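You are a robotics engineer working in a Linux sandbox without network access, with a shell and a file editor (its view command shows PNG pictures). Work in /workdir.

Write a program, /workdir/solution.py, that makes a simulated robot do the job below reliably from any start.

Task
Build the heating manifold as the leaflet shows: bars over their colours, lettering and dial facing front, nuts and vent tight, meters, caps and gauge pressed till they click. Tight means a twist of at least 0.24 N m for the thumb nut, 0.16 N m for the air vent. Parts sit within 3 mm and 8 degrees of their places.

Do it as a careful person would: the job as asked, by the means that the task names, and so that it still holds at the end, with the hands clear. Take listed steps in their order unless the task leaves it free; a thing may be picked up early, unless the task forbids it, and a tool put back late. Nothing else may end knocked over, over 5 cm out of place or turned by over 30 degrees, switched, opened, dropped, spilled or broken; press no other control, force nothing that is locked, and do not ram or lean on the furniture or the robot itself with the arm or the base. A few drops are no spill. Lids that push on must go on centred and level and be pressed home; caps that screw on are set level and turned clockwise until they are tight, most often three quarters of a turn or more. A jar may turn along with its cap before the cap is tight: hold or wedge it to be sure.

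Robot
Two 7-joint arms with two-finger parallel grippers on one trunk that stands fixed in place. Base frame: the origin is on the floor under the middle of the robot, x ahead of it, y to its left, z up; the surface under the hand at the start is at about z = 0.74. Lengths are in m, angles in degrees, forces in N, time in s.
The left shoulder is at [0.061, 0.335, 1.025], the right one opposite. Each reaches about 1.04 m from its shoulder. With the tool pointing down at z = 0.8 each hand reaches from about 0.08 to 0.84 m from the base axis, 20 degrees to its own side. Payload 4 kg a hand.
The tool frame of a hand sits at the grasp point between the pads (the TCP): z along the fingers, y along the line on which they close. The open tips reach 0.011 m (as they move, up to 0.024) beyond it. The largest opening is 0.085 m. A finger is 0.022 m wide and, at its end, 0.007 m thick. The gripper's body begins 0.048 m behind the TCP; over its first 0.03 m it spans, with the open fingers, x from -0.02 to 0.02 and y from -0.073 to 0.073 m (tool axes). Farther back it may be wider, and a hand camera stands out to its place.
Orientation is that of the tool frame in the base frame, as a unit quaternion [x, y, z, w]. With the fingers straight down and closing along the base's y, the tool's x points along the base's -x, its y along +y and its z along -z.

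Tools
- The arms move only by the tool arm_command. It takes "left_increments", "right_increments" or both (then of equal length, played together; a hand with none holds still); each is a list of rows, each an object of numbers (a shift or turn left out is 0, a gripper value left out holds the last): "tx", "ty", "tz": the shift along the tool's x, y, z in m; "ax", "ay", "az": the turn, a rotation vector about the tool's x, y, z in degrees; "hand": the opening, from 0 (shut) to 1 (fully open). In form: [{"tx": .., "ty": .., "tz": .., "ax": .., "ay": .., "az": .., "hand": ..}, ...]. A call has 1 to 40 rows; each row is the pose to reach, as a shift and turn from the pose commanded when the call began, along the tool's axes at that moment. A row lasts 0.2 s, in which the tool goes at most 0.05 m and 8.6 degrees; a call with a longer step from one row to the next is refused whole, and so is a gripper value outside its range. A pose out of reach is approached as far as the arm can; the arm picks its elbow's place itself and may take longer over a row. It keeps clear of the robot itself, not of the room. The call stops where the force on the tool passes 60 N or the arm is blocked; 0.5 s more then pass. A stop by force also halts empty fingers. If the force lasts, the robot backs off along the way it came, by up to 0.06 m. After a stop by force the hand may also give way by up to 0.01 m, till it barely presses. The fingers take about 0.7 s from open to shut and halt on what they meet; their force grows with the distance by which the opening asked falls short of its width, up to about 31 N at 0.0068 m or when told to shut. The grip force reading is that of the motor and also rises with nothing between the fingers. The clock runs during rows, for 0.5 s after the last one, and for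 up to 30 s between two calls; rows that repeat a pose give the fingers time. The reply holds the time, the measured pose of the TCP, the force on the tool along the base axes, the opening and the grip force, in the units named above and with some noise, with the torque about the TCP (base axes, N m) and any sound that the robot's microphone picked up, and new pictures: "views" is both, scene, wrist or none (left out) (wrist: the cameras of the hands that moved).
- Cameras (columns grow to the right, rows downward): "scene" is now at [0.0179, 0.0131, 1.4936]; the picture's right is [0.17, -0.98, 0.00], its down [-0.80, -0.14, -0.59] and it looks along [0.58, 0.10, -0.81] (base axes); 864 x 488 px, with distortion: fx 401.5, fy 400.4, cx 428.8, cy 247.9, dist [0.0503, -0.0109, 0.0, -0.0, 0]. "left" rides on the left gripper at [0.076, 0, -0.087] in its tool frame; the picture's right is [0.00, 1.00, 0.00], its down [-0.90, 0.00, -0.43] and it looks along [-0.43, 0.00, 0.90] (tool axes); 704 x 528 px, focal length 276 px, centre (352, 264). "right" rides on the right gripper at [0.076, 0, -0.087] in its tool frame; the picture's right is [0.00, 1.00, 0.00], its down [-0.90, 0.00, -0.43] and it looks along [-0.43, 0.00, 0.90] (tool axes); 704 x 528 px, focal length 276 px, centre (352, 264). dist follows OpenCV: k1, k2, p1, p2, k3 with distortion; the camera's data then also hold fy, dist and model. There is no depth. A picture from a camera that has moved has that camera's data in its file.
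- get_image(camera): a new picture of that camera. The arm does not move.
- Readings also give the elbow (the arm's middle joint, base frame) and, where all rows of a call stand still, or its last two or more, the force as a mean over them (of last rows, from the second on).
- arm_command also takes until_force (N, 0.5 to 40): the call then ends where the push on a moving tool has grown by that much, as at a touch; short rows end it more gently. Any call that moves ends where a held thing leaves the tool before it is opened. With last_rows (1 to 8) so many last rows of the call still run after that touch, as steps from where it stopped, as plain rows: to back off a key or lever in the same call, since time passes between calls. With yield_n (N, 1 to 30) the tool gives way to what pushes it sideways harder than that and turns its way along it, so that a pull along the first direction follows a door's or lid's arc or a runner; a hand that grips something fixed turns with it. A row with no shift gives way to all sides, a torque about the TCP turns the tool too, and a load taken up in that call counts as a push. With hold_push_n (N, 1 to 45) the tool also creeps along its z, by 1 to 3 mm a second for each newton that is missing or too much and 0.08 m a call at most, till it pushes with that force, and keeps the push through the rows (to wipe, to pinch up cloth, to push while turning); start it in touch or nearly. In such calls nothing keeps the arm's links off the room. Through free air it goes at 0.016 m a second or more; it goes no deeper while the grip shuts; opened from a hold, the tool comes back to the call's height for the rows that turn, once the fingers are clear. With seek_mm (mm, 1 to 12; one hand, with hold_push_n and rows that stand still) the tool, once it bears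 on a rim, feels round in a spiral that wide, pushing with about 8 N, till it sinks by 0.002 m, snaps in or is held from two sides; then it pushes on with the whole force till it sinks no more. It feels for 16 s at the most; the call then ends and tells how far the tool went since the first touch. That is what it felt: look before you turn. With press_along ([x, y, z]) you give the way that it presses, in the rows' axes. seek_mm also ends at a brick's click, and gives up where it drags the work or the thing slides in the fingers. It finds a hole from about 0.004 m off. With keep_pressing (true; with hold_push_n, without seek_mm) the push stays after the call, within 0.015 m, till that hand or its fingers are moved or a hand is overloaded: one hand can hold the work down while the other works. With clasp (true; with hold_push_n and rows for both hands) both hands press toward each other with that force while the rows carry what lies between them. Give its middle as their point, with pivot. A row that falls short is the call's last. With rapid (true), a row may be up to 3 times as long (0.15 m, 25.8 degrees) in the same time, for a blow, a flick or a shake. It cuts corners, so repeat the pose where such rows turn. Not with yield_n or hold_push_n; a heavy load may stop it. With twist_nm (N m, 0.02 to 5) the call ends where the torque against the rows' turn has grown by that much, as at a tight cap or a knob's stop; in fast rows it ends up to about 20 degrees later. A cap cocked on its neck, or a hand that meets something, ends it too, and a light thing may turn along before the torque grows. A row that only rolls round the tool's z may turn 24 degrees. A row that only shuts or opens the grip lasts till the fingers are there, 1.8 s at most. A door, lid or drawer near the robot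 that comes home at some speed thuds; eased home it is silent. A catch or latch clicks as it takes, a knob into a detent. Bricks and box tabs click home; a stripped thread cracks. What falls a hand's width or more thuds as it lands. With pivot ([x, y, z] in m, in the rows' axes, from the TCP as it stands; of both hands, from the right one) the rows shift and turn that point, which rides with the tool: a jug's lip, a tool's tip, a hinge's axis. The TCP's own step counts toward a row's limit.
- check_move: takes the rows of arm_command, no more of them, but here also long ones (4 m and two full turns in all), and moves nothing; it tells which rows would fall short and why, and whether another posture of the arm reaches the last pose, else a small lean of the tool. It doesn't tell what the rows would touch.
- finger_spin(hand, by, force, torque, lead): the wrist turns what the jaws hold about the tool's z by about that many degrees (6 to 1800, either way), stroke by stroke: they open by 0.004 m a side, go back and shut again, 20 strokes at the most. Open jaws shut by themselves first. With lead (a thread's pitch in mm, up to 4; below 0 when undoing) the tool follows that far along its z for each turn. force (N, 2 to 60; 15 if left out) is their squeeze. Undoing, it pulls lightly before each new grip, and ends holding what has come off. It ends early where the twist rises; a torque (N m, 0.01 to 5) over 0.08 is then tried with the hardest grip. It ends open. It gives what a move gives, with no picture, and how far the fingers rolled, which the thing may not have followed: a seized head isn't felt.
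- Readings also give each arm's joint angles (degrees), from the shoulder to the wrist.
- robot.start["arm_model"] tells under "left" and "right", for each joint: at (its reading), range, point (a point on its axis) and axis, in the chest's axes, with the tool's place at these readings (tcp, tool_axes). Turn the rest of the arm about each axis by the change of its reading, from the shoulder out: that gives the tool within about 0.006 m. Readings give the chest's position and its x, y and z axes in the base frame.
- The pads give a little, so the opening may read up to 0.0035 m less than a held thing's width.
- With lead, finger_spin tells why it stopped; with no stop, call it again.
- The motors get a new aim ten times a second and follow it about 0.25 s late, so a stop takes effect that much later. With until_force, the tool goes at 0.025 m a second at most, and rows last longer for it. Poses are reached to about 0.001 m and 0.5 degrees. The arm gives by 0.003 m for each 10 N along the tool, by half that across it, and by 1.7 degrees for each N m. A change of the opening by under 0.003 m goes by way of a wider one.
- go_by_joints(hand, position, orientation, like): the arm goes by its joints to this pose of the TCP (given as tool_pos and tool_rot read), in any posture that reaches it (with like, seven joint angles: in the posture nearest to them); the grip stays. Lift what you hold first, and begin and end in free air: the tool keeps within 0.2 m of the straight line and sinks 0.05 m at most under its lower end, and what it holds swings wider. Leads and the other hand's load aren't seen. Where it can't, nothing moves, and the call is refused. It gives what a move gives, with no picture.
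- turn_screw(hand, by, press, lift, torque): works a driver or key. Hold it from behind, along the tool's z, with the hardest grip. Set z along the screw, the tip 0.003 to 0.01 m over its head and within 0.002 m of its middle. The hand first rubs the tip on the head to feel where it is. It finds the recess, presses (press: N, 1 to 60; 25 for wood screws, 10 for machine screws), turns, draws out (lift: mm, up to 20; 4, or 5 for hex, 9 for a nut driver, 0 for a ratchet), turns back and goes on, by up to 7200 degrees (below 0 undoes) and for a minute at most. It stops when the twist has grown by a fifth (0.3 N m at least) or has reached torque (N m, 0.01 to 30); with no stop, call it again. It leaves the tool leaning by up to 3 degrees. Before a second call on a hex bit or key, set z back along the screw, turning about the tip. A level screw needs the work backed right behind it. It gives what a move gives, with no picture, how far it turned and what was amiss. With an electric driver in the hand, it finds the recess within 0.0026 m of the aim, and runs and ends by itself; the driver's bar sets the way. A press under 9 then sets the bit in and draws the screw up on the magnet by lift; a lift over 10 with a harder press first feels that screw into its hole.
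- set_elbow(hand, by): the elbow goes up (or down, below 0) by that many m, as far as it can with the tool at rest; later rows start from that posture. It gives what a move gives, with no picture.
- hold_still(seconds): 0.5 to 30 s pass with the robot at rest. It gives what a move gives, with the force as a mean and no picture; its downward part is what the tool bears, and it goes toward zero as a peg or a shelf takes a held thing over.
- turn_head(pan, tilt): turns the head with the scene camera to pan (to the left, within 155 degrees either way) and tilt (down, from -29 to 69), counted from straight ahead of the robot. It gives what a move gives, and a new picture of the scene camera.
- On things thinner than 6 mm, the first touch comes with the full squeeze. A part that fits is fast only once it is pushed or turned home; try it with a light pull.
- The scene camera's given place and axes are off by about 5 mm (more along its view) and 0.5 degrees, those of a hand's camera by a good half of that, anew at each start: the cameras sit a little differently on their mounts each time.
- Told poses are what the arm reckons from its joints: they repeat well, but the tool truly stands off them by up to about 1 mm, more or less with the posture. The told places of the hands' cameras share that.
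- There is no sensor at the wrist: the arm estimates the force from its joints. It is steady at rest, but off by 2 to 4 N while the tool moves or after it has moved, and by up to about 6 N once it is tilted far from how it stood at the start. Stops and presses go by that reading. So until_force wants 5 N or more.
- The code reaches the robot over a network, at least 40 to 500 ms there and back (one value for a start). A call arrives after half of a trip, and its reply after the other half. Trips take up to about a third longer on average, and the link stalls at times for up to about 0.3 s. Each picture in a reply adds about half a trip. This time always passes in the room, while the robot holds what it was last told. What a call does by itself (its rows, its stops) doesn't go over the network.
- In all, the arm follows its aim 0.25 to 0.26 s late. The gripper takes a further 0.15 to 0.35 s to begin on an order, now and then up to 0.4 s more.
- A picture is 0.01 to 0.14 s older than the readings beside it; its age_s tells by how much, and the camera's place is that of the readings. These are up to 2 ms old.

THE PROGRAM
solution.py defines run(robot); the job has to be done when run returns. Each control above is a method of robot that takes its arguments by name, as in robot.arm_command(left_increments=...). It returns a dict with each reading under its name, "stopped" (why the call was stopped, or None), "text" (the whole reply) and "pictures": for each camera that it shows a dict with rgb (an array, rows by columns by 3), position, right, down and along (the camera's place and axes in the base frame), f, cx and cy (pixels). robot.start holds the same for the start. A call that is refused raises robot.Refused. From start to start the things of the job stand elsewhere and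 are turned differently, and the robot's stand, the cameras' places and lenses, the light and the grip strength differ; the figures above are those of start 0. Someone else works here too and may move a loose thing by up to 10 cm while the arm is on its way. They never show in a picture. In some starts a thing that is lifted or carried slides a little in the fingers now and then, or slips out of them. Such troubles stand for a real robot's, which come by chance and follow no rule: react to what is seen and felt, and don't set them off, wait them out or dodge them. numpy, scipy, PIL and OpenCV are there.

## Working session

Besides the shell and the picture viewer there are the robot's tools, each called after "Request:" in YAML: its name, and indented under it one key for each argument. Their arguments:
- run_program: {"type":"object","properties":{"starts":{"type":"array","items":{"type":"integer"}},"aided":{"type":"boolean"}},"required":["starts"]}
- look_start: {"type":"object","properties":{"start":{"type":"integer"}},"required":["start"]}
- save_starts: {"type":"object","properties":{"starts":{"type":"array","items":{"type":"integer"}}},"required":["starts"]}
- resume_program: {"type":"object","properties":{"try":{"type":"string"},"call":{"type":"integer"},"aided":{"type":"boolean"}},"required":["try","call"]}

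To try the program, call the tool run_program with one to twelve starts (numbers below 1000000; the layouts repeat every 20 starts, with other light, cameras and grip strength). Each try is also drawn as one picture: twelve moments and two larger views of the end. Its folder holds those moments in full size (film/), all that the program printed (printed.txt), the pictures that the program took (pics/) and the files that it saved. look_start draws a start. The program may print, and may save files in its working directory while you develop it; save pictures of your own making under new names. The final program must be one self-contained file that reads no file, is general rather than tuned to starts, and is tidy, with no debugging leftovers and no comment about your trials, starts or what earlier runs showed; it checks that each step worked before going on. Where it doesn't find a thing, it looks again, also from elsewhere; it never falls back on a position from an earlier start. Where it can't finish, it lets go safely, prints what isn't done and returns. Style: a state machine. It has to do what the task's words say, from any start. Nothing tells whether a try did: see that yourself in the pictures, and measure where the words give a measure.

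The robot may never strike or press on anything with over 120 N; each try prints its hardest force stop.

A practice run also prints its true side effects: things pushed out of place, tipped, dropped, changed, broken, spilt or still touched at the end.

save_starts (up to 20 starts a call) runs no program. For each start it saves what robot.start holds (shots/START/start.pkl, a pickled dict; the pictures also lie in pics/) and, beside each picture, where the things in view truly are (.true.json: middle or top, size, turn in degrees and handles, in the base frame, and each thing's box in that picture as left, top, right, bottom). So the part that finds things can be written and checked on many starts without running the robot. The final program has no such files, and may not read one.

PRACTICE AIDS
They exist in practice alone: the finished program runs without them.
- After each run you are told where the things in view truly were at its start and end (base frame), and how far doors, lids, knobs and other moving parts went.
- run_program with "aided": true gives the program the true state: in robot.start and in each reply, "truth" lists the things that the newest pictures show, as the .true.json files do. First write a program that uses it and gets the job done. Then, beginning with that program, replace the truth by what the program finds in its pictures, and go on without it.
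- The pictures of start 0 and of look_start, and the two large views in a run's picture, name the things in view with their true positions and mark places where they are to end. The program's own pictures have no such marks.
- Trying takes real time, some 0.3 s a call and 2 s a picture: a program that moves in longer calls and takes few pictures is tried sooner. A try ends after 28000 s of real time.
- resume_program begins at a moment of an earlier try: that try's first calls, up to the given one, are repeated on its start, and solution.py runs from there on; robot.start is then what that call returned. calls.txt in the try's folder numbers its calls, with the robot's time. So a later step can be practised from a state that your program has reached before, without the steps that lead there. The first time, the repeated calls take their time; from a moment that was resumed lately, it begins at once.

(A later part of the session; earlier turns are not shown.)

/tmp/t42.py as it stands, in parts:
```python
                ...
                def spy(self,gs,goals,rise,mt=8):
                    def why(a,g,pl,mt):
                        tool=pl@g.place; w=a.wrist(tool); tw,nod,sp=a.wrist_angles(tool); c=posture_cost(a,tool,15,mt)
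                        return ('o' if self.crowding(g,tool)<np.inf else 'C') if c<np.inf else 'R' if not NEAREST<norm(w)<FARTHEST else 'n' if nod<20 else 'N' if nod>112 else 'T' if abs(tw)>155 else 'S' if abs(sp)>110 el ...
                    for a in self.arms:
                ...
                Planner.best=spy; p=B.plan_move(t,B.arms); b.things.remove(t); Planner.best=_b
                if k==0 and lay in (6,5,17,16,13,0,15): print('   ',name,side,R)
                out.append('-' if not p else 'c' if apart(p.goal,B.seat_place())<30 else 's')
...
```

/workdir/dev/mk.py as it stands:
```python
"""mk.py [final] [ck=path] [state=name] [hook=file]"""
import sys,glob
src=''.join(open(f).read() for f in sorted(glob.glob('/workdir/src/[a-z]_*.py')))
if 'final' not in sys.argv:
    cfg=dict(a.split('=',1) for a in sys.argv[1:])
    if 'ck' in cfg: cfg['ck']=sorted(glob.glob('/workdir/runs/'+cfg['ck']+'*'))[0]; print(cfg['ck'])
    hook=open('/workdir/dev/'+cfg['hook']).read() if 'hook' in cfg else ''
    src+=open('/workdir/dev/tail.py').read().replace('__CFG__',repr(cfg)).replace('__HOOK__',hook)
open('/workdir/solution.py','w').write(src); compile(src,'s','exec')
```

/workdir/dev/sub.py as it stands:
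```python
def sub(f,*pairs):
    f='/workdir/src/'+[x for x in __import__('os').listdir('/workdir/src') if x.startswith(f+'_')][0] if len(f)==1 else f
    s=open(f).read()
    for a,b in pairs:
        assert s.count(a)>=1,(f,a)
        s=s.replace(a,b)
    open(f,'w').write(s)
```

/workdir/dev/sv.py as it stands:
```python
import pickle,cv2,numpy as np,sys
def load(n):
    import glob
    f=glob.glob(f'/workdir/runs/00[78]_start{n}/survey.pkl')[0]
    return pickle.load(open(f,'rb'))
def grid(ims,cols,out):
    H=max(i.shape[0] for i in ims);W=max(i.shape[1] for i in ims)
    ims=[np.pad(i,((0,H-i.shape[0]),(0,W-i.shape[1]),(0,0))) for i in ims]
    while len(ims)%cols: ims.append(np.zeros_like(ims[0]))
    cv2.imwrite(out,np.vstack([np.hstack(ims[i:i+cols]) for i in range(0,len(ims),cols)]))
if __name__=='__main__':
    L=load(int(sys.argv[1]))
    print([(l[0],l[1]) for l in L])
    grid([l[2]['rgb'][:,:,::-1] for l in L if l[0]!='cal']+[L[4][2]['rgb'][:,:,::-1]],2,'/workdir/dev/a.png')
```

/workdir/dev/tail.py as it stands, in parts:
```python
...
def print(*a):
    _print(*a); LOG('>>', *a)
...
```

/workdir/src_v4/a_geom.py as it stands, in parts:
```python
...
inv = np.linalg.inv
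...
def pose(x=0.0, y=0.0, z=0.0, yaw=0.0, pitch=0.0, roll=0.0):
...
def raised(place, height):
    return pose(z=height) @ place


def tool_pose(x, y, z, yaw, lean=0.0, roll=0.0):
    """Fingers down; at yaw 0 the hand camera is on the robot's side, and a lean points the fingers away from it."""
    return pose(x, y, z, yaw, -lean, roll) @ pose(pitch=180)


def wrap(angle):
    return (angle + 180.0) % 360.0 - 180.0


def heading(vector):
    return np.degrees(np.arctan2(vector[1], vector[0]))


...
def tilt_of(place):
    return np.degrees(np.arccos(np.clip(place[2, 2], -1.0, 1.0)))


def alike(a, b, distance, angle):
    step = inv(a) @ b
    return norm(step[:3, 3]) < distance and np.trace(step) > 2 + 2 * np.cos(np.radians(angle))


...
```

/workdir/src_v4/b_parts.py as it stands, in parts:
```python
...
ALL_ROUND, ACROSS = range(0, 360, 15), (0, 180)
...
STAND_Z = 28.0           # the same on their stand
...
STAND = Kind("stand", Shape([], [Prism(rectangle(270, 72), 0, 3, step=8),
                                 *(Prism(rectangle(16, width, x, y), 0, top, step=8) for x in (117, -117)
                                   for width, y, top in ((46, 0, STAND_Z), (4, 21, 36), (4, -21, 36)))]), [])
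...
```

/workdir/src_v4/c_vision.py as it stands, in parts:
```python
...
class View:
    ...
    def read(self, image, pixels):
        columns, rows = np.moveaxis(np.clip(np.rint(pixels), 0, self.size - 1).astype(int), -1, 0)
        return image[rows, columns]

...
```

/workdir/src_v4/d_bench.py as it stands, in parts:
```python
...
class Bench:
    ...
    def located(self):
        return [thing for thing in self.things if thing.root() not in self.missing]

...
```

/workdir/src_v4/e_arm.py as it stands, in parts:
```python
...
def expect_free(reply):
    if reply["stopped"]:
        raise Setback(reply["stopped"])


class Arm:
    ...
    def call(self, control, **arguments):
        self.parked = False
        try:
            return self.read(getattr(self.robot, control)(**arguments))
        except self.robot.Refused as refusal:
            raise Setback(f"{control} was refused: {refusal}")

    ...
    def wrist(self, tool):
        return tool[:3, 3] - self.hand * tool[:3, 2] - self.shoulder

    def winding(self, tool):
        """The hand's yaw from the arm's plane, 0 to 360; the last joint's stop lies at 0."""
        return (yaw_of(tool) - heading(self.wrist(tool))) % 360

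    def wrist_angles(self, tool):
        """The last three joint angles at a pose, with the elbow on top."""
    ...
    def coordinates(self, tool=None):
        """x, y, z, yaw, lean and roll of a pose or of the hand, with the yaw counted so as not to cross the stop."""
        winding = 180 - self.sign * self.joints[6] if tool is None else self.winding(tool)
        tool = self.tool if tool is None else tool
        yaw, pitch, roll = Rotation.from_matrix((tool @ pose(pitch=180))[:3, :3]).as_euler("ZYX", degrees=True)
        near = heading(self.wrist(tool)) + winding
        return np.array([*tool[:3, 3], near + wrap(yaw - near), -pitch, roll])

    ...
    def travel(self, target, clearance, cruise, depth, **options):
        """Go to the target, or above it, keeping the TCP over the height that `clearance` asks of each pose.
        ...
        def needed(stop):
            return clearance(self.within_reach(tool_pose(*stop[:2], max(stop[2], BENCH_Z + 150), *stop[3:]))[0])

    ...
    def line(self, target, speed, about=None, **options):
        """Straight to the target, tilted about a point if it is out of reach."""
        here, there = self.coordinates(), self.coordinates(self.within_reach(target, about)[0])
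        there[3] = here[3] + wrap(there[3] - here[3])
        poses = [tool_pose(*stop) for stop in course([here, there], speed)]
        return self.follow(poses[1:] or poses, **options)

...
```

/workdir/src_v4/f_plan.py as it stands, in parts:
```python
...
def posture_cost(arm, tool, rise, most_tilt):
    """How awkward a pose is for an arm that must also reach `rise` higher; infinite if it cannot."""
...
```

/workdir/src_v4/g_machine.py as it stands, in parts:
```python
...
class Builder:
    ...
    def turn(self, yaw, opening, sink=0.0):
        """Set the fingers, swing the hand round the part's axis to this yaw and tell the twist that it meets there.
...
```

```bash
cd /workdir; cat src/c_vision.py
```

```text
# ----------------------------------------------------------------------------
# Pictures: finding things by their colours and fitting shapes to their edges
# ----------------------------------------------------------------------------

def camera_place(picture):
    axes = Rotation.from_matrix(np.array([picture["right"], picture["down"], picture["along"]]).T)
    return frame(axes.as_matrix(), 1000 * np.array(picture["position"]))


class View:
    """A picture, the place of its camera, and the shapes that stand in the way, each with its pose."""

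    def __init__(self, picture, place, blockers=(), bench_tint=None):
        self.place, self.blockers = place, list(blockers)
        self.focal = np.array([picture["f"], picture.get("fy", picture["f"])])
        self.centre = np.array([picture["cx"], picture["cy"]]) - 0.5
        self.dist = np.array(picture.get("dist", np.zeros(5)), float)
        rgb = np.float32(picture["rgb"])
        self.size = np.array(rgb.shape[1::-1])
        self.lab = cv2.GaussianBlur(cv2.cvtColor(rgb / 255, cv2.COLOR_RGB2Lab), (0, 0), 0.6)
        logs = np.log(cv2.GaussianBlur(rgb, (0, 0), 0.7) + 4)
        tints = logs[..., ::2] - logs[..., 1:2]
        if bench_tint is None:
            pixels, shown = self.sees(carry(inv(place), dots(range(280, 700, 10), range(-500, 500, 10), [BENCH_Z])))
            bench_tint = np.median(self.read(tints, pixels[shown]), 0)
        self.bench_tint = bench_tint
        red, blue = np.moveaxis(tints - bench_tint, 2, 0)
        self.colours = {"bench": (abs(red) < 0.07) & (abs(blue) < 0.11),
                        "wood": (red > 0.06) & (red < 0.35) & (blue < 0.0),
                        "grey": (red < 0.03) & (red > -0.3) & (blue > 0.11) & (blue < 0.5),
                        "glass": (red < 0.2) & (blue > 0.06) & (blue < 0.5),
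                        "blue": (blue > 0.5) | (red < -0.3) & (blue > 0.3),
                        "red": (red > 0.3) & (blue > -0.2),
                        "brass": blue < -0.25}
        self.light = self.lab[..., 0] / np.median(self.lab[..., 0][self.colours["bench"]])
        self.colours["black"] = self.colours["grey"] | self.colours["bench"] & (self.light < 0.45)

    def read(self, image, pixels):
        columns, rows = np.moveaxis(np.clip(np.rint(pixels), 0, self.size - 1).astype(int), -1, 0)
        return image[rows, columns]

    def pixels(self, points):
        """Pixels of points given in the camera's frame."""
        flat = points[..., :2] / np.maximum(points[..., 2:], 1.0)
        if self.dist.any():
            r2 = np.minimum((flat ** 2).sum(-1, keepdims=True), 4.0)
            flat = flat * (1 + r2 * (self.dist[0] + r2 * (self.dist[1] + r2 * self.dist[4])))
        return self.centre + self.focal * flat

    def project(self, points):
        return self.pixels(carry(inv(self.place), points))

    def scale(self, place):
        """Pixels to the mm at this pose."""
        return self.focal[0] / norm(place[:3, 3] - self.place[:3, 3])

    def sees(self, points, blockers=()):
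        """Pixels of points given in the camera's frame, and which of them are in plain sight."""
        pixels = self.pixels(points)
        shown = (points[:, 2] > 10) & (pixels > 3).all(1) & (pixels < self.size - 4).all(1)
        for shape, place in self.blockers + list(blockers):
            relative = inv(place) @ self.place
            shown[shown] = shape.entry(relative[:3, 3], carry(relative, points[shown]), 1.0) == 1
        return pixels, shown

    def cover(self, shapes, grown=0):
        """The pixels that the shapes cover, grown by so many pixels."""
        mask = np.zeros(self.size[::-1], np.uint8)
        for shape, place in shapes:
            for prism in shape.prisms:
                corners = carry(inv(self.place) @ place, prism.corners)
                if corners[:, 2].min() > 5:
                    cv2.fillConvexPoly(mask, cv2.convexHull(np.int32(np.rint(self.pixels(corners)))), 1)
        return cv2.dilate(mask, cv2.getStructuringElement(cv2.MORPH_ELLIPSE, (2 * grown + 1,) * 2)) > 0

    def clear(self, shapes=()):
        """The pixels that neither the hands nor these shapes cover."""
        mask = ~self.cover(self.blockers, 4) & ~self.cover(shapes, 2)
        mask[[0, -1]] = mask[:, [0, -1]] = False
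        return mask

    def outline(self, shape, relative, blockers=()):
        """The visible edge points of a shape at `relative` to the camera, their pixels and normals."""
        points, tangents = shape.edges(inv(relative)[:3, 3])
        pixels, shown = self.sees(carry(relative, points), blockers)
        points, tangents, pixels = points[shown], tangents[shown], pixels[shown]
        run = self.pixels(carry(relative, points + 0.5 * tangents)) - pixels
        return points, pixels, run[:, ::-1] * [1, -1] / np.maximum(norm(run, axis=1), 1e-9)[:, None]

    def nearest_edges(self, pixels, normals, reach):
        """How far along each normal the picture has an edge, and how clear it is (0 to 1)."""
        steps = np.arange(-reach - 1, reach + 1.01, 0.5)
        spots = np.float32(pixels[:, None] + steps[None, :, None] * normals[:, None])
        profile = cv2.remap(self.lab, spots, None, cv2.INTER_LINEAR, borderMode=cv2.BORDER_REPLICATE)
        slope = norm(profile[:, 2:] - profile[:, :-2], axis=2)
        middle, steps = slope[:, 1:-1], steps[2:-2]
        peak = (middle >= slope[:, :-2]) & (middle >= slope[:, 2:])
        best = np.argmax(peak * middle * np.exp(-(steps / reach) ** 2), 1)
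        rows = np.arange(len(best))
        a, b, c = slope[rows, best], slope[rows, best + 1], slope[rows, best + 2]
        offsets = steps[best] + 0.25 * (a - c) / np.minimum(a - 2 * b + c, -1e-6)
        return np.clip(offsets, -reach, reach), peak[rows, best] * b * b / (b * b + 9)


def align(shape, terms, spread, farthest, blockers=()):
    """Fit unknowns x so that the shape's edges lie on those of the pictures, up to `farthest` pixels off.

    Each term is a view and a function of x that gives the shape's pose in its camera's frame.
    Returns x and the share of the edges that found a match.
    """
    x, weights = np.zeros(len(spread)), 1 / np.maximum(spread, 1e-4) ** 2
    for reach in [*farthest * 0.75 ** np.arange(np.log(1.7 / farthest) / np.log(0.75)), 1.5, 1.5]:
        slopes, offsets, clear = [], [], []
        for view, relative in terms:
            points, pixels, normals = view.outline(shape, relative(x), blockers)
            if len(points):
                offset, clearness = view.nearest_edges(pixels, normals, reach)
                shifts = [view.pixels(carry(relative(x + 0.01 * unit), points)) - pixels for unit in np.eye(len(x))]
                slopes.append((np.array(shifts) * normals).sum(2).T / 0.01)
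                offsets.append(offset)
                clear.append(clearness)
        if sum(map(len, offsets)) < 12:
            return x, 0.0
        trust = np.concatenate([each * min(1, 50 / len(each)) for each in clear])
        slopes, offsets, clear = np.vstack(slopes), np.concatenate(offsets), np.concatenate(clear)
        step = np.zeros(len(x))
        for _ in range(6):
            weighted = slopes.T * (trust / (1 + ((offsets - slopes @ step) / (0.3 * reach)) ** 2))
            step = np.linalg.solve(weighted @ slopes + np.diag(weights), weighted @ offsets - weights * x)
        x = x + step
    return x, np.mean(clear * (np.abs(offsets - slopes @ step) < 1.2))


def fit(views, shape, place, spread, reach, blockers=()):
    """The pose within about `reach` of `place` at which the shape matches best, and how well.

    `spread` tells how unsure x, y, z, yaw, pitch and roll are, in the shape's own axes.
    """
    terms = [(view, lambda x, start=inv(view.place) @ place: start @ pose(*x)) for view in views]
    x, quality = align(shape, terms, spread, max(4.0, reach * views[0].scale(place)), blockers)
    return place @ pose(*x), quality


def best_fit(views, shape, places, *arguments):
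    return max((fit(views, shape, place, *arguments) for place in places), key=lambda result: result[1])


def colour_share(sights, colour, points):
    """For each row of points, the share that has this colour; a sight is a view and its clear pixels."""
    seen = hits = 0
    for view, clear in sights:
        pixels = view.project(points)
        shown = view.read(clear, pixels)
        seen, hits = seen + shown.sum(-1), hits + (shown & view.read(view.colours[colour], pixels)).sum(-1)
    return hits / np.maximum(seen, 0.6 * points.shape[-2])


def candidates(sights, kind, rests, spots, least):
    """The best poses of a kind by its colours, trying each resting pose at each spot."""
    rows = []
    for number, rest in enumerate(rests):
        paint = [(colour, carry(rest, points)) for colour, points in kind.paint]
        chosen = spots[colour_share(sights, paint[0][0], spots[:, None] + paint[0][1][::5]) > least / 2]
        scores = np.mean([colour_share(sights, colour, chosen[:, None] + points) for colour, points in paint], 0)
        rows.append(np.c_[scores, np.full(len(scores), number), chosen + rest[:3, 3]][scores >= least])
    rows, places = np.vstack(rows), []
    while len(rows) and len(places) < 12:
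        best = rows[np.argmax(rows[:, 0])]
        distances = norm(rows[:, 2:] - best[2:], axis=1)
        as_good = rows[(distances < 14) & (rows[:, 0] > best[0] - 0.02)]
        number = as_good[np.argmin(norm(as_good[:, 2:] - as_good[:, 2:].mean(0), axis=1)), 1]
        places.append(frame(rests[int(number)][:3, :3], as_good[as_good[:, 1] == number, 2:].mean(0)))
        rows = rows[distances > 0.7 * kind.shape.radius]
    return places


def feet_up(view, place):
    """Whether the upper side of a strap shows the dark steps of its feet, from -1 to 1; 0 if no end is in sight."""
    votes = []
    for end in inv(view.place) @ place @ [pose(), pose(yaw=180)]:
        pixels, shown = view.sees(carry(end, dots(np.arange(50, 67, 0.5), (-5, 0, 5), [14])))
        light = view.read(view.light, pixels).reshape(-1, 3).mean(1)
        beside = np.minimum(np.maximum.accumulate(light), np.maximum.accumulate(light[::-1])[::-1])
        if shown.all() and inv(end)[0, 3] < 50:
            votes.append(np.clip((0.72 - (light / beside).min()) / 0.15, -1, 1))
    return max(votes, default=0.0)


def sense(view, kind, place):
    """How well the sides that face the camera look as they should, from -1 to 1; 0 if none does."""
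    if kind in (STRAP, UPTURNED_STRAP):
        return feet_up(view, place) * (-1 if kind is STRAP else 1)
    votes = []
    for sign in kind.signs:
        face = inv(view.place) @ place @ sign.place
        facing = -face[:3, 2] @ face[:3, 3] / norm(face[:3, 3])
        pixels, shown = view.sees(carry(face, np.r_[hoops(4, 0), hoops(8, 0), hoops(sign.rim, 0)]))
        light = view.read(view.light, pixels)
        ratio = np.median(light[:16]) / (np.median(light[16:]) if sign.rim else 1)
        if facing > 0.15 and shown.mean() > 0.8:
            votes.append(min(1, (facing - 0.15) / 0.3) * np.clip(min(ratio - sign.least, sign.most - ratio) / 0.15, -1, 1))
    return np.mean(votes) if votes else 0.0


def stands_out(view, clear, kind, place):
    """How well the kind at this pose matches a patch of its colour with bare bench around it (0 to 1)."""
    scale = view.scale(place)
    inner, outer = (view.cover([(kind.shape, place)], int(grown)) for grown in (1.5 + scale, 3 + 3.5 * scale))
    ring = outer & ~inner
    bare = (ring & clear & view.colours["bench"]).sum() / max((ring & clear).sum(), 0.5 * ring.sum(), 1)
    colour, points = kind.paint[0]
    points = carry(place, points)[None]
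    own, bench = (colour_share([(view, clear)], each, points)[0] for each in (colour, "bench"))
    return min(bare, (own + max(own, 1 - bench)) / 2)


class Scan:
    """A view made ready for rating many poses at once: how far off the known shapes are, and how its edges run."""

    def __init__(self, view, shapes):
        self.view, self.depth = view, np.full(view.size[::-1] // 2, 1000.0)
        for shape, place in view.blockers + shapes:
            rows, columns = np.nonzero(view.cover([(shape, place)], 2)[::2, ::2])
            ends = 1000 * np.c_[(2 * np.c_[columns, rows] - view.centre) / view.focal, np.ones(len(rows))]
            relative = inv(place) @ view.place
            depths = 1000 * shape.entry(relative[:3, 3], carry(relative, ends), 0.5)
            self.depth[rows, columns] = np.minimum(self.depth[rows, columns], depths)
        self.depth = cv2.resize(self.depth, view.size, interpolation=cv2.INTER_NEAREST)
        self.depth[[0, -1]] = self.depth[:, [0, -1]] = 0
        down, right = np.gradient(view.lab, axis=(0, 1))
        squares = ((down - 1j * right) ** 2).sum(2)
        squares /= abs(squares) + 4
        self.grain = np.dstack([squares.real, squares.imag])    # the edges' direction, at twice its angle

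    def sees(self, points):
        pixels = self.view.pixels(points)
        return pixels, points[..., 2] < self.view.read(self.depth, pixels)

    def colours(self, kind, places):
        """For each pose, the share of the kind's paint that is in sight, and the share that looks as it should."""
        relative, seen, hits = inv(self.view.place) @ places, 0, 0
        paint = [(colour, points[::len(points) // 12 + 1]) for colour, points in kind.paint if colour != "bench"]
        for colour, points in paint:
            pixels, shown = self.sees(points @ relative[:, :3, :3].transpose(0, 2, 1) + relative[:, None, :3, 3])
            seen, hits = seen + shown.mean(1), hits + (shown & self.view.read(self.view.colours[colour], pixels)).mean(1)
        return np.array([seen, hits]) / len(paint)

    def edges(self, shape, places, blur):
        """The same for the shape's edges, which may be off by about `blur` pixels."""
        relative, some = inv(self.view.place) @ places, slice(None, None, len(shape.points) // 250 + 1)
        turns, shifts = relative[:, :3, :3], relative[:, :3, 3]
        owners, numbers = np.nonzero(shape.facing(-np.einsum("kij,ki->kj", turns, shifts), some))
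        points, runs = (np.einsum("kij,kj->ki", turns[owners], each[some][numbers]) for each in (shape.points, shape.tangents))
        pixels, shown = self.sees(points + shifts[owners])
        runs = self.view.pixels(points + shifts[owners] + runs) - pixels
        angles = 2 * np.arctan2(runs[:, 1], runs[:, 0])
        grain = self.view.read(cv2.GaussianBlur(self.grain, (0, 0), blur), pixels) * np.hypot(1, 0.6 * blur)
        hits = np.clip(grain[:, 0] * np.cos(angles) + grain[:, 1] * np.sin(angles), -0.2, 1)
        return np.array([np.bincount(owners, each, len(places)) for each in (shown, shown * hits)]) / np.bincount(owners)


def scattered(random, count, shift, turn):
    """Random poses with these spreads of position and of yaw, pitch and roll."""
    places = np.tile(np.eye(4), (count, 1, 1))
    places[:, :3, :3] = Rotation.from_euler("ZYX", random.normal(0, turn, (count, 3)), degrees=True).as_matrix()
    places[:, :3, 3] = random.normal(0, shift, (count, 3))
    return places


def hunt(scans, kind, spots):
    """The poses of any tilt at which a kind may lie, by random trials from the spots that close in on the best."""
    def share(ratings):
        seen, hits = np.sum(ratings, 0)
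        return hits / np.maximum(seen, 0.75 * len(scans))

    def rate(places, blur=0):
        places = places @ inv(middle)
        colours = share([scan.colours(kind, places) for scan in scans])
        return colours + (2 * share([scan.edges(kind.shape, places, blur) for scan in scans]) if blur else 0)

    random, middle, size = np.random.default_rng(0), kind.shape.middle, np.ptp(kind.shape.corners, axis=0)
    swing = 120 / np.maximum(np.roll(size, 1), np.roll(size, -1))[::-1]
    places = scattered(random, len(spots), 0, (999, 12, 999) if size[0] > 100 else 999)
    places[:, :3, 3] = spots
    scores = rate(places)
    rounds = [(400, 2.5, 3), (250, 2, 3), (150, 2, 2), (100, 1.5, 2), (60, 1, 1.4), (40, 1, 1), (30, 0.6, 1)]
    if size[0] > 200:
        rounds = [(2000, 12, 0), (1500, 9, 0), (1000, 6, 0), (700, 4, 3)] + rounds
    else:
        places = places[scores > min(0.6, np.quantile(scores, 0.998))][:20000]
        scores = rate(places, 3)
    for count, step, blur in rounds:
        places = places[np.argsort(-scores)[:count]]
        changes = scattered(random, 16 * len(places), step, step * swing).reshape(-1, 16, 4, 4)
        changes[:, 0] = np.eye(4)
        trials = places[:, None] @ changes
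        rated = rate(trials.reshape(-1, 4, 4), blur).reshape(-1, 16)
        places, scores = trials[np.arange(len(trials)), rated.argmax(1)], rated.max(1)
    distinct = []
    for place in places[np.argsort(-scores)]:
        if len(distinct) < 4 and not any(norm((place - other)[:3, 3]) < 8 and tilt_of(inv(other) @ place) < 37
                                         for other in distinct):
            distinct.append(place)
    return [place @ inv(middle) for place in distinct]
```

```bash
cd /workdir; sed -n 160,190p src/b_parts.py; cat dev/sub.py
python3 - <<'E'
import sys; sys.path.insert(0,'dev')
from sub import sub
sub('e',("""            leg = list(itertools.takewhile(lambda tool: alike(poses[0], tool, np.inf, 62), poses))
""","""            leg = list(itertools.takewhile(
                lambda tool: alike(poses[0], tool, np.inf, 62) and tilt_of(inv(poses[0]) @ tool) < 22, poses))
"""))
sub('f',("""        beds = [seat] + [raised(stand.place, STAND_Z) @ pose(yaw=yaw) for stand in bench.located()
                         if stand.kind is STAND and stand not in holders for yaw in ACROSS]
""","""        beds = [seat] + [raised(stand.place, STAND_Z) for stand in bench.located() if stand.kind is STAND and stand not in holders]
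        beds = [bed @ pose(yaw=yaw) for bed in beds for yaw in ACROSS]
"""))
E
sed -i 's/if k==0 and lay in (6,5,17,16,13,0,15)/if k==0 and not p/; s/abs(tw)>155/abs(tw)>100/; s/abs(sp)>110/abs(sp)>145/' /tmp/t42.py; python3 /tmp/t42.py
```

```text
def strap_kind():
    shape = Shape([Prism(rectangle(135, 20), 5.7, 15.7, [circle(4.8)], [circle(4.8)], step=4),
                   *(Prism(rectangle(5.5, 20, x), 0, 5.7) for x in (-64.75, 64.75))])
    paint = [("grey", dots((-66, -63, -45, -20, 20, 45, 63, 66), (-7, 7), (8, 14))),
             ("bench", np.r_[dots((-78, -74, 74, 78), (-4, 4), [10]), dots((-50, 50), (-22, 22), [10])])]
    return Kind("strap", shape, paint, 180, grips(20, 3, ACROSS, offsets=(0, 25, -25, 45, -45)))


BRACKET, LEAFLET, RACK, STRAP = bracket_kind(), leaflet_kind(), rack_kind(), strap_kind()
RED_BAR, BLUE_BAR = BARS = bar_kind("red"), bar_kind("blue")
LEAFLET_STEPS = Shape([], [Prism(rectangle(10, 424, x - 5), 0, x * 260 / 150, step=200) for x in range(10, 151, 10)]
                      + LEAFLET.shape.plain[:1])
STAND = Kind("stand", Shape([], [Prism(rectangle(270, 72), 0, 3, step=8),
                                 *(Prism(rectangle(16, width, x, y), 0, top, step=8) for x in (117, -117)
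                                   for width, y, top in ((46, 0, STAND_Z), (4, 21, 36), (4, -21, 36)))]), [])
NUT = Kind("thumb nut", Shape([Prism(circle(8.5, sides=16), 0, 5.8, under=[circle(4.26, sides=12)]),
                               Prism(circle(15.5), 5.8, 17.7, [circle(4.26, sides=12)])]),
           [("black", hoops(12, 8, 15))], 0, grips(31, 4))
INSERT = Kind("insert", Shape([Prism(circle(8.55, sides=16), 0, 12.7), Prism(hexagon(20), 12.7, 24, step=1.5)],
                              [Prism(circle(1.7, sides=6), 24, 30)]),
              [("brass", hoops(6.5, 4, 14, 22))], 60, grips(20, 14.5, range(30, 390, 60)))
CAP = Kind("cap", Shape([Prism(circle(16.8), 0, 36.5, under=[circle(13.1)])]),
           [("blue", hoops(13, 5, 20, 34))], 0, grips(33.6, 16),
           [Sign(pose(pitch=180), 14.5, most=0.78), Sign(pose(z=37), 14.5, least=0.78)])
COLLAR = Kind("collar", Shape([Prism(circle(16.8), 0, 24, [circle(13.1)], [circle(13.1)])]),
              [("red", hoops(15, 6, 14, 22))], 0, grips(33.6, 8))
METER = Kind("meter", Shape([Prism(circle(8.55, sides=16), 0, 12), Prism(hexagon(22), 12, 22, step=1.5),
                             Prism(circle(8, sides=16), 22, 60)]),
             [("glass", hoops(5, 36, 46, 56)), ("brass", hoops(9, 17))], 60, grips(16, 23.5))
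def sub(f,*pairs):
    f='/workdir/src/'+[x for x in __import__('os').listdir('/workdir/src') if x.startswith(f+'_')][0] if len(f)==1 else f
    s=open(f).read()
    for a,b in pairs:
        assert s.count(a)>=1,(f,a)
        s=s.replace(a,b)
    open(f,'w').write(s)
    blue bar 1 ['o:RRRTRT', 'o:RRRTRT', 'R:WRRRRR', 'R:oRRRRR']
    blue bar -1 ['C:RRTRTR', 'C:RRTRTR', 'C:RoRRRR', 'C:RWRRRR']
026_start309 c-- c-- --- --- 
    red bar 1 ['o:RTRT', 'o:RTRT', 'R:RWRR', 'R:RoRR']
    red bar -1 ['o:TRTR', 'o:TRTR', 'R:oRRR', 'R:WRRR']
    blue bar 1 ['o:RTRTRT', 'o:RTRTRT', 'o:RTRRRR', 'o:RTRRRR']
    blue bar -1 ['C:TRTRTR', 'C:TRTRTR', 'C:TRRRRR', 'C:TRRRRR']
026_start306 --- --- --- --- 
    red bar 1 ['C:RTRT', 'C:RTRT', 'R:RTRR', 'R:RTRR']
    red bar -1 ['C:TRTR', 'C:TRTR', 'C:TRRR', 'C:TRRR']
    blue bar 1 ['C:RTRTRT', 'C:RTRTRT', 'C:RTRRRR', 'C:RTRRRR']
    blue bar -1 ['o:TRTRTR', 'o:TRTRTR', 'o:TRRRRR', 'R:TRRRRR']
026_start305 --- --- --- --- 
    red bar -1 ['C:ooTR', 'C:WoTR', 'C:RWRR', 'C:RoRR']
026_start303 ccc -cc ccc cc- 
    red bar 1 ['o:RTRT', 'o:RTRT', 'o:RTRR', 'R:RTRR']
    red bar -1 ['C:TRTR', 'C:TRTR', 'R:TRRR', 'R:TRRR']
    blue bar 1 ['C:RTRTRT', 'C:RTRTRT', 'C:RTRRRR', 'R:RTRRRR']
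    blue bar -1 ['C:TRTRTR', 'C:TRTRTR', 'C:TRRRRR', 'C:TRRRRR']
026_start217 --- --- --- --- 
    red bar 1 ['o:TRRT', 'o:TRRT', 'o:TRRR', 'o:TRRR']
    red bar -1 ['C:RTTR', 'C:RTTR', 'C:RTRR', 'S:RTRR']
026_start12 --- --- ccc ccc 
    red bar 1 ['C:WRRT', 'C:oRRT', 'C:NoRS', 'C:NWRC']
026_start119 -cc ccc ccc ccc 
    red bar -1 ['C:oNTR', 'C:WNTR', 'R:RWRR', 'R:RoRR']
    blue bar -1 ['o:CRTRTR', 'o:WRTRTR', 'R:RWRRRR', 'R:RoRRRR']
026_start118 ccc --- cc- --- 
    red bar 1 ['o:RTRT', 'o:RTRT', 'o:RTRR', 'o:RTRR']
    red bar -1 ['o:TRTR', 'o:TRTR', 'o:TRRR', 'R:TRRR']
    blue bar 1 ['o:RTRTRT', 'o:RTRTRT', 'o:RTRRRR', 'o:RTRRRR']
    blue bar -1 ['o:TRTRTR', 'o:TRTRTR', 'o:TRRRRR', 'o:TRRRRR']
026_start116 --- --- --- --- 
    red bar -1 ['C:oWTR', 'C:WoTR', 'R:RTRR', 'R:RTRR']
026_start114 cc- -cc ccc ccc 
    red bar 1 ['C:RTRT', 'C:RTRT', 'C:RTRR', 'C:RTRR']
    red bar -1 ['C:TRTR', 'C:TRTR', 'C:TRRR', 'C:TRRR']
    blue bar 1 ['C:RTRTRT', 'C:RTRTRT', 'C:RTRRRR', 'C:RTRRRR']
    blue bar -1 ['o:TRTRTR', 'o:TRTRTR', 'o:TRRRRR', 'o:TRRRRR']
024_start313 --- --- --- --- 
    red bar 1 ['o:RTRT', 'o:RTRT', 'R:RTRR', 'R:RTRR']
    red bar -1 ['o:TRTR', 'o:TRTR', 'o:TRRR', 'o:TRRR']
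    blue bar 1 ['o:RTRTRT', 'o:RTRTRT', 'o:RTRRRR', 'o:RTRRRR']
    blue bar -1 ['o:TRTRTR', 'o:TRTRTR', 'R:TRRRRR', 'R:TRRRRR']
024_start310 --- --- --- --- 
    blue bar 1 ['C:RRRTRT', 'C:RRRTRT', 'C:WCRRRR', 'C:AWRRRR']
    blue bar -1 ['o:RRTRTR', 'o:RRTRTR', 'R:WARRRR', 'R:CWRRRR']
024_start308 c-c cc- --- --- 
    red bar 1 ['o:NRRT', 'o:NRRT', 'o:RWRR', 'o:RARR']
    red bar -1 ['o:RNTR', 'o:RNTR', 'R:ARRR', 'R:WRRR']
    blue bar 1 ['o:RRRTRT', 'o:RRRTRT', 'R:RWRRRR', 'R:RCRRRR']
    blue bar -1 ['o:RRTRTR', 'o:RRTRTR', 'R:CRRRRR', 'R:WRRRRR']
024_start307 --- --- --- --- 
    red bar 1 ['C:TRRT', 'C:TRRT', 'R:TRRR', 'R:TRRR']
    red bar -1 ['C:RTTR', 'C:RTTR', 'C:RTRR', 'S:RTRR']
    blue bar 1 ['C:TRRTRT', 'C:TRRTRT', 'C:TRRRRS', 'C:TRRRRA']
    blue bar -1 ['o:RTTRTR', 'o:RTTRTR', 'o:RTRRAR', 'S:RTRRSR']
024_start304 --- --- --- --- 
    red bar 1 ['C:TRRT', 'C:TRRT', 'R:WoRR', 'R:oWRR']
    blue bar 1 ['o:TRRTRT', 'o:TRRTRT', 'o:WCRRRS', 'R:oWRRRo']
024_start302 --c c-- -c- ccc 
024_start301 ccc c-c ccc ccc 
    red bar 1 ['C:RTRT', 'C:RTRT', 'C:RTRR', 'R:RTRR']
    red bar -1 ['C:TRTR', 'C:TRTR', 'R:TRRR', 'R:TRRR']
    blue bar 1 ['o:RTRTRT', 'o:RTRTRT', 'R:RTRRRR', 'R:RTRRRR']
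    blue bar -1 ['o:TRTRTR', 'o:TRTRTR', 'R:TRRRRR', 'R:TRRRRR']
024_start300 --- --- --- --- 
    red bar 1 ['o:RTRT', 'o:RTRT', 'R:RTRR', 'R:RTRR']
    red bar -1 ['o:TRTR', 'o:TRTR', 'R:TRRR', 'R:TRRR']
    blue bar 1 ['o:RTRTRT', 'o:RTRTRT', 'o:RTRRRR', 'o:RTRRRR']
    blue bar -1 ['o:TRTRTR', 'o:TRTRTR', 'R:TRRRRR', 'R:TRRRRR']
023_start215 --- --- --- --- 
    red bar 1 ['o:RTRT', 'o:RTRT', 'o:RTRR', 'o:RTRR']
    red bar -1 ['o:TRTR', 'o:TRTR', 'o:TRRR', 'o:TRRR']
    blue bar 1 ['o:RTRTRT', 'o:RTRTRT', 'R:RTRRRR', 'R:RTRRRR']
    blue bar -1 ['o:TRTRTR', 'o:TRTRTR', 'R:TRRRRR', 'R:TRRRRR']
023_start211 --- --- --- --- 
```

```bash
cd /workdir; python3 - <<'E'
import sys; sys.path.insert(0,'dev')
from sub import sub
sub('e',('''        """The last three joint angles at a pose, with the elbow on top."""''','''        """The last three joint angles at a pose, with the elbow on top; the second is below 0 if the wrist is bent back."""'''),
("""        return heading(hand[:2, 2]), tilt_of(hand), heading([hand[2, 0], -hand[2, 1]])
""","""        twist, nod, spin = heading(hand[:2, 2]), tilt_of(hand), heading([hand[2, 0], -hand[2, 1]])
        return (twist, nod, spin) if abs(twist) < 100 else (wrap(twist + 180), -nod, wrap(spin + 180))
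"""),
("""        here, there = self.coordinates(), self.coordinates(target)
        there[2] = max(there[2], needed(there))
""","""        if tilt_of(target) < 130 and self.wrist_angles(target)[1] < 0 < self.joints[5]:
            bent = raised(target, needed(self.coordinates(target)) + 50 - target[2, 3])
            self.travel(tool_pose(*self.coordinates(bent)[:4]), clearance, cruise, depth)
            self.bend_wrist(bent)
        elif self.joints[5] < -15 and self.wrist_angles(target)[1] > 0:
            expect_free(self.line(raised(self.tool, 50), 30))
            self.bend_wrist(tool_pose(*self.coordinates()[:4]))
        here, there = self.coordinates(), self.coordinates(target)
        there[2] = max(there[2], needed(there))
"""),
('''    def untwist(self):
        """With the upper arm upright, the first joint takes over the third one's turn."""
        with contextlib.suppress(Setback):
            self.call("go_by_joints", hand=self.side, position=self.reply[self.side + "_tool_pos"],
                      orientation=self.reply[self.side + "_tool_rot"],
                      like=[self.joints[0] - self.joints[2], 0, 0, *self.joints[3:]])
''','''    def go_by_joints(self, target, like):
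        expect_free(self.call("go_by_joints", hand=self.side, position=((target[:3, 3] + self.datum) / 1000).tolist(),
                              orientation=Rotation.from_matrix(target[:3, :3]).as_quat().tolist(), like=[*map(float, like)]))

    def untwist(self):
        """With the upper arm upright, the first joint takes over the third one's turn."""
        with contextlib.suppress(Setback):
            self.go_by_joints(self.tool, [self.joints[0] - self.joints[2], 0, 0, *self.joints[3:]])

    def bend_wrist(self, target):
        """Go to a pose at which the wrist is bent the other way. Rows would swing the elbow round instead."""
        twist, nod, spin = self.wrist_angles(target)
        self.go_by_joints(target, [-self.sign * heading(self.wrist(target)), self.joints[1], 0, self.joints[3], 0, nod, self.joints[6]])
'''))
sub('f',('''def posture_cost(arm, tool, rise, most_tilt):
    """How awkward a pose is for an arm that must also reach `rise` higher; infinite if it cannot."""''','''def posture_cost(arm, tool, rise, most_tilt, bent_back):
    """How awkward a pose is for an arm that must also reach `rise` higher; infinite if it cannot."""'''),
("""    if tilt > 1 or abs(twist) > 100 or not 20 <= nod <= 112 or abs(spin) > 145 or not 35 <= arm.winding(tool) <= 325:
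        return np.inf
""","""    if tilt > 1 or not (20 <= nod <= 112 or bent_back and nod < -20) or abs(spin) > 145 or not 35 <= arm.winding(tool) <= 325:
        return np.inf
"""),
("cost = posture_cost(arm, tool, rise, most_tilt)","cost = posture_cost(arm, tool, rise, most_tilt, self.thing.kind in BARS and tilt_of(tool) < 130)"))
E
python3 - <<'E'
exec(open('/workdir/dev/lib.py').read())
S=pickle.load(open('/workdir/shots/0/start.pkl','rb'))
class R: start=S
for side in ('left','right'):
    a=Arm(R,side); print(side,a.joints,np.round(a.wrist_angles(a.tool),1),heading(a.wrist(a.tool)))
S=pickle.load(open('/workdir/shots/5/start.pkl','rb'))
class R: start=S
for side in ('left','right'):
    a=Arm(R,side); print(side,a.joints,np.round(a.wrist_angles(a.tool),1),heading(a.wrist(a.tool)), S['arm_model'][side]['axis'])
E
sed -i 's/posture_cost(a,tool,15,mt)/posture_cost(a,tool,15,mt,True)/; s/if nod<20/if abs(nod)<20/' /tmp/t42.py; python3 /tmp/t42.py | awk '/^0/ || ++n%2'
```

```text
left [12.2, 18.7, -23.6, 76.3, 7.4, 86.4, 144.8] [  0.   86.2 150.8] -29.17553375740532
right [-40.0, 18.3, -76.4, 87.8, 17.8, 87.8, 143.6] [   0.    85.2 -162.7] 17.273626237260512
left [6.5, 17.7, -29.1, 77.9, 8.6, 86.5, 145.0] [  0.1  86.1 152.2] -27.674337969749253 [[0.0, 0.0, -1.0], [0.1125, 0.9937, 0.0], [0.3014, -0.0341, 0.9529], [0.5582, 0.8165, -0.1473], [0.8191, -0.5706, -0.0591], [0.5717, 0.8205, 0.0011], [0.0023, -0.0002, -1.0]]
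right [-33.9, 34.6, -78.2, 81.4, 33.7, 90.4, 138.4] [   0.    81.3 -169.4] 10.518030606071987 [[0.0, 0.0, 1.0], [0.5578, 0.83, 0.0], [-0.4708, 0.3164, -0.8235], [-0.5552, 0.6192, 0.5553], [-0.7481, -0.6635, -0.0081], [-0.6635, 0.7481, -0.0003], [-0.0009, -0.0004, 1.0]]
    blue bar -1 ['C:RRoRoR', 'C:RRoRoR', 'C:RoRRRR', 'C:RWRRRR']
026_start309 c-- c-- ss- -s- 
026_start306 c-- c-c s-s -ss 
    red bar 1 ['C:RoRC', 'C:RWRC', 'R:RWRR', 'R:RoRR']
    blue bar 1 ['C:RCRoRo', 'C:RCRoRo', 'C:RCRRRR', 'C:RCRRRR']
026_start305 --- --c --s sss 
026_start303 ccc -cc sss ss- 
    red bar -1 ['C:oRCR', 'C:oRCR', 'R:oRRR', 'R:WRRR']
    blue bar -1 ['C:CRoRoR', 'C:CRoRoR', 'C:CRRRRR', 'C:WRRRRR']
026_start217 c-c -c- -ss -ss 
026_start12 c-- -c- sss sss 
    red bar 1 ['C:WRRC', 'C:oRRC', 'C:NoRS', 'C:NWRC']
026_start119 -cc ccc sss sss 
026_start118 ccc --- sss sss 
026_start116 c-c c-c s-s s-s 
    red bar -1 ['C:oWCR', 'C:WoCR', 'R:RoRR', 'R:RoRR']
026_start114 cc- -cc sss sss 
    red bar -1 ['C:WRCR', 'C:oRCR', 'C:oRRR', 'C:oRRR']
024_start313 -cc --c --s s-s 
024_start310 c-- cc- sss sss 
    blue bar 1 ['C:RRRoRo', 'C:RRRoRo', 'C:WCRRRR', 'C:AWRRRR']
024_start308 c-c cc- --s s-s 
    red bar -1 ['o:RNCR', 'o:RNCR', 'R:ARRR', 'R:WRRR']
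024_start307 --- --- s-s sss 
    red bar -1 ['C:RWCR', 'C:RoCR', 'C:RoRR', 'S:RWRR']
024_start304 --- -c- -ss ss- 
    red bar 1 ['C:oRRC', 'C:oRRC', 'R:WoRR', 'R:oWRR']
024_start302 --c cc- sss sss 
024_start301 ccc c-c ccc ccs 
    red bar -1 ['C:oRCR', 'C:oRCR', 'R:oRRR', 'R:oRRR']
024_start300 --- -c- sss sss 
023_start215 ccc ccc sss s-- 
023_start211 ccc cc- s-s s-s 
```

```bash
cd /workdir; python3 - <<'E'
import sys; sys.path.insert(0,'dev')
from sub import sub
sub('f',("(twist / 40) ** 2 + (across / 100) ** 2","(twist / 40) ** 2 + (across / 100) ** 2 + 20 * (nod < 0)"))
E
python3 dev/mk.py ck=027_start403/ck/0061_choose until=red_bar
```

```text
/workdir/runs/027_start403/ck/0061_choose.pk
```

Request:
resume_program:
  try: "027_start403"
  call: 61
  aided: true

```text
start 403: the program ran to its end; ended at 290 s after 59 calls; force stops 0; side effects: none; picture: runs/028_start403/film.png
truly, at the start (base frame, m): manifold bracket middle [0.408, 0.132, 0.789], turned -165.0 degrees; red manifold bar middle [0.729, 0.401, 0.78], turned -87.0 degrees; blue manifold bar middle [0.658, 0.397, 0.78], turned -87.0 degrees; clamp strap middle [0.65, 0.027, 0.748], turned 42.0 degrees; clamp strap middle [0.438, 0.393, 0.748], turned -42.0 degrees; red lock collar middle [0.421, -0.117, 0.752], turned 107.0 degrees; valve insert middle [0.498, -0.084, 0.755], turned 162.0 degrees; red lock collar middle [0.657, -0.513, 0.752], turned 167.0 degrees; valve insert middle [0.621, -0.091, 0.755], turned 92.0 degrees; red lock collar middle [0.388, -0.434, 0.752], turned -59.0 degrees; valve insert middle [0.566, -0.434, 0.755], turned -85.0 degrees; thumb nut middle [0.581, 0.332, 0.749], turned -94.0 degrees; thumb nut middle [0.464, 0.291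, 0.749], turned -79.0 degrees; flow meter middle [0.722, -0.233, 0.775], turned -85.0 degrees; blue valve cap middle [0.564, -0.247, 0.759], turned -97.0 degrees; flow meter middle [0.727, -0.292, 0.775], turned -85.0 degrees
truly, at the end (base frame, m): manifold bracket middle [0.408, 0.132, 0.789], turned -165.0 degrees; red manifold bar middle [0.397, 0.175, 0.794], turned -165.0 degrees; blue manifold bar middle [0.657, 0.397, 0.78], turned -87.0 degrees; clamp strap middle [0.65, 0.027, 0.748], turned 42.0 degrees; clamp strap middle [0.438, 0.393, 0.748], turned -42.0 degrees; red lock collar middle [0.421, -0.117, 0.752], turned 107.0 degrees; valve insert middle [0.498, -0.084, 0.755], turned 162.0 degrees; red lock collar middle [0.657, -0.513, 0.752], turned 167.0 degrees; valve insert middle [0.621, -0.091, 0.755], turned 92.0 degrees; red lock collar middle [0.388, -0.434, 0.752], turned -59.0 degrees; valve insert middle [0.566, -0.434, 0.755], turned -85.0 degrees; thumb nut middle [0.581, 0.332, 0.749], turned -94.0 degrees; thumb nut middle [0.464, 0.291, 0.749], turned -79.0 degrees; flow meter middle [0.722, -0.233, 0.775], turned -85.0 degrees; blue valve cap middle [0.564, -0.247, 0.759], turned -97.0 degrees; flow meter middle [0.727, -0.292, 0.775], turned -85.0 degrees
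red bar: the red bar is not where it was
```

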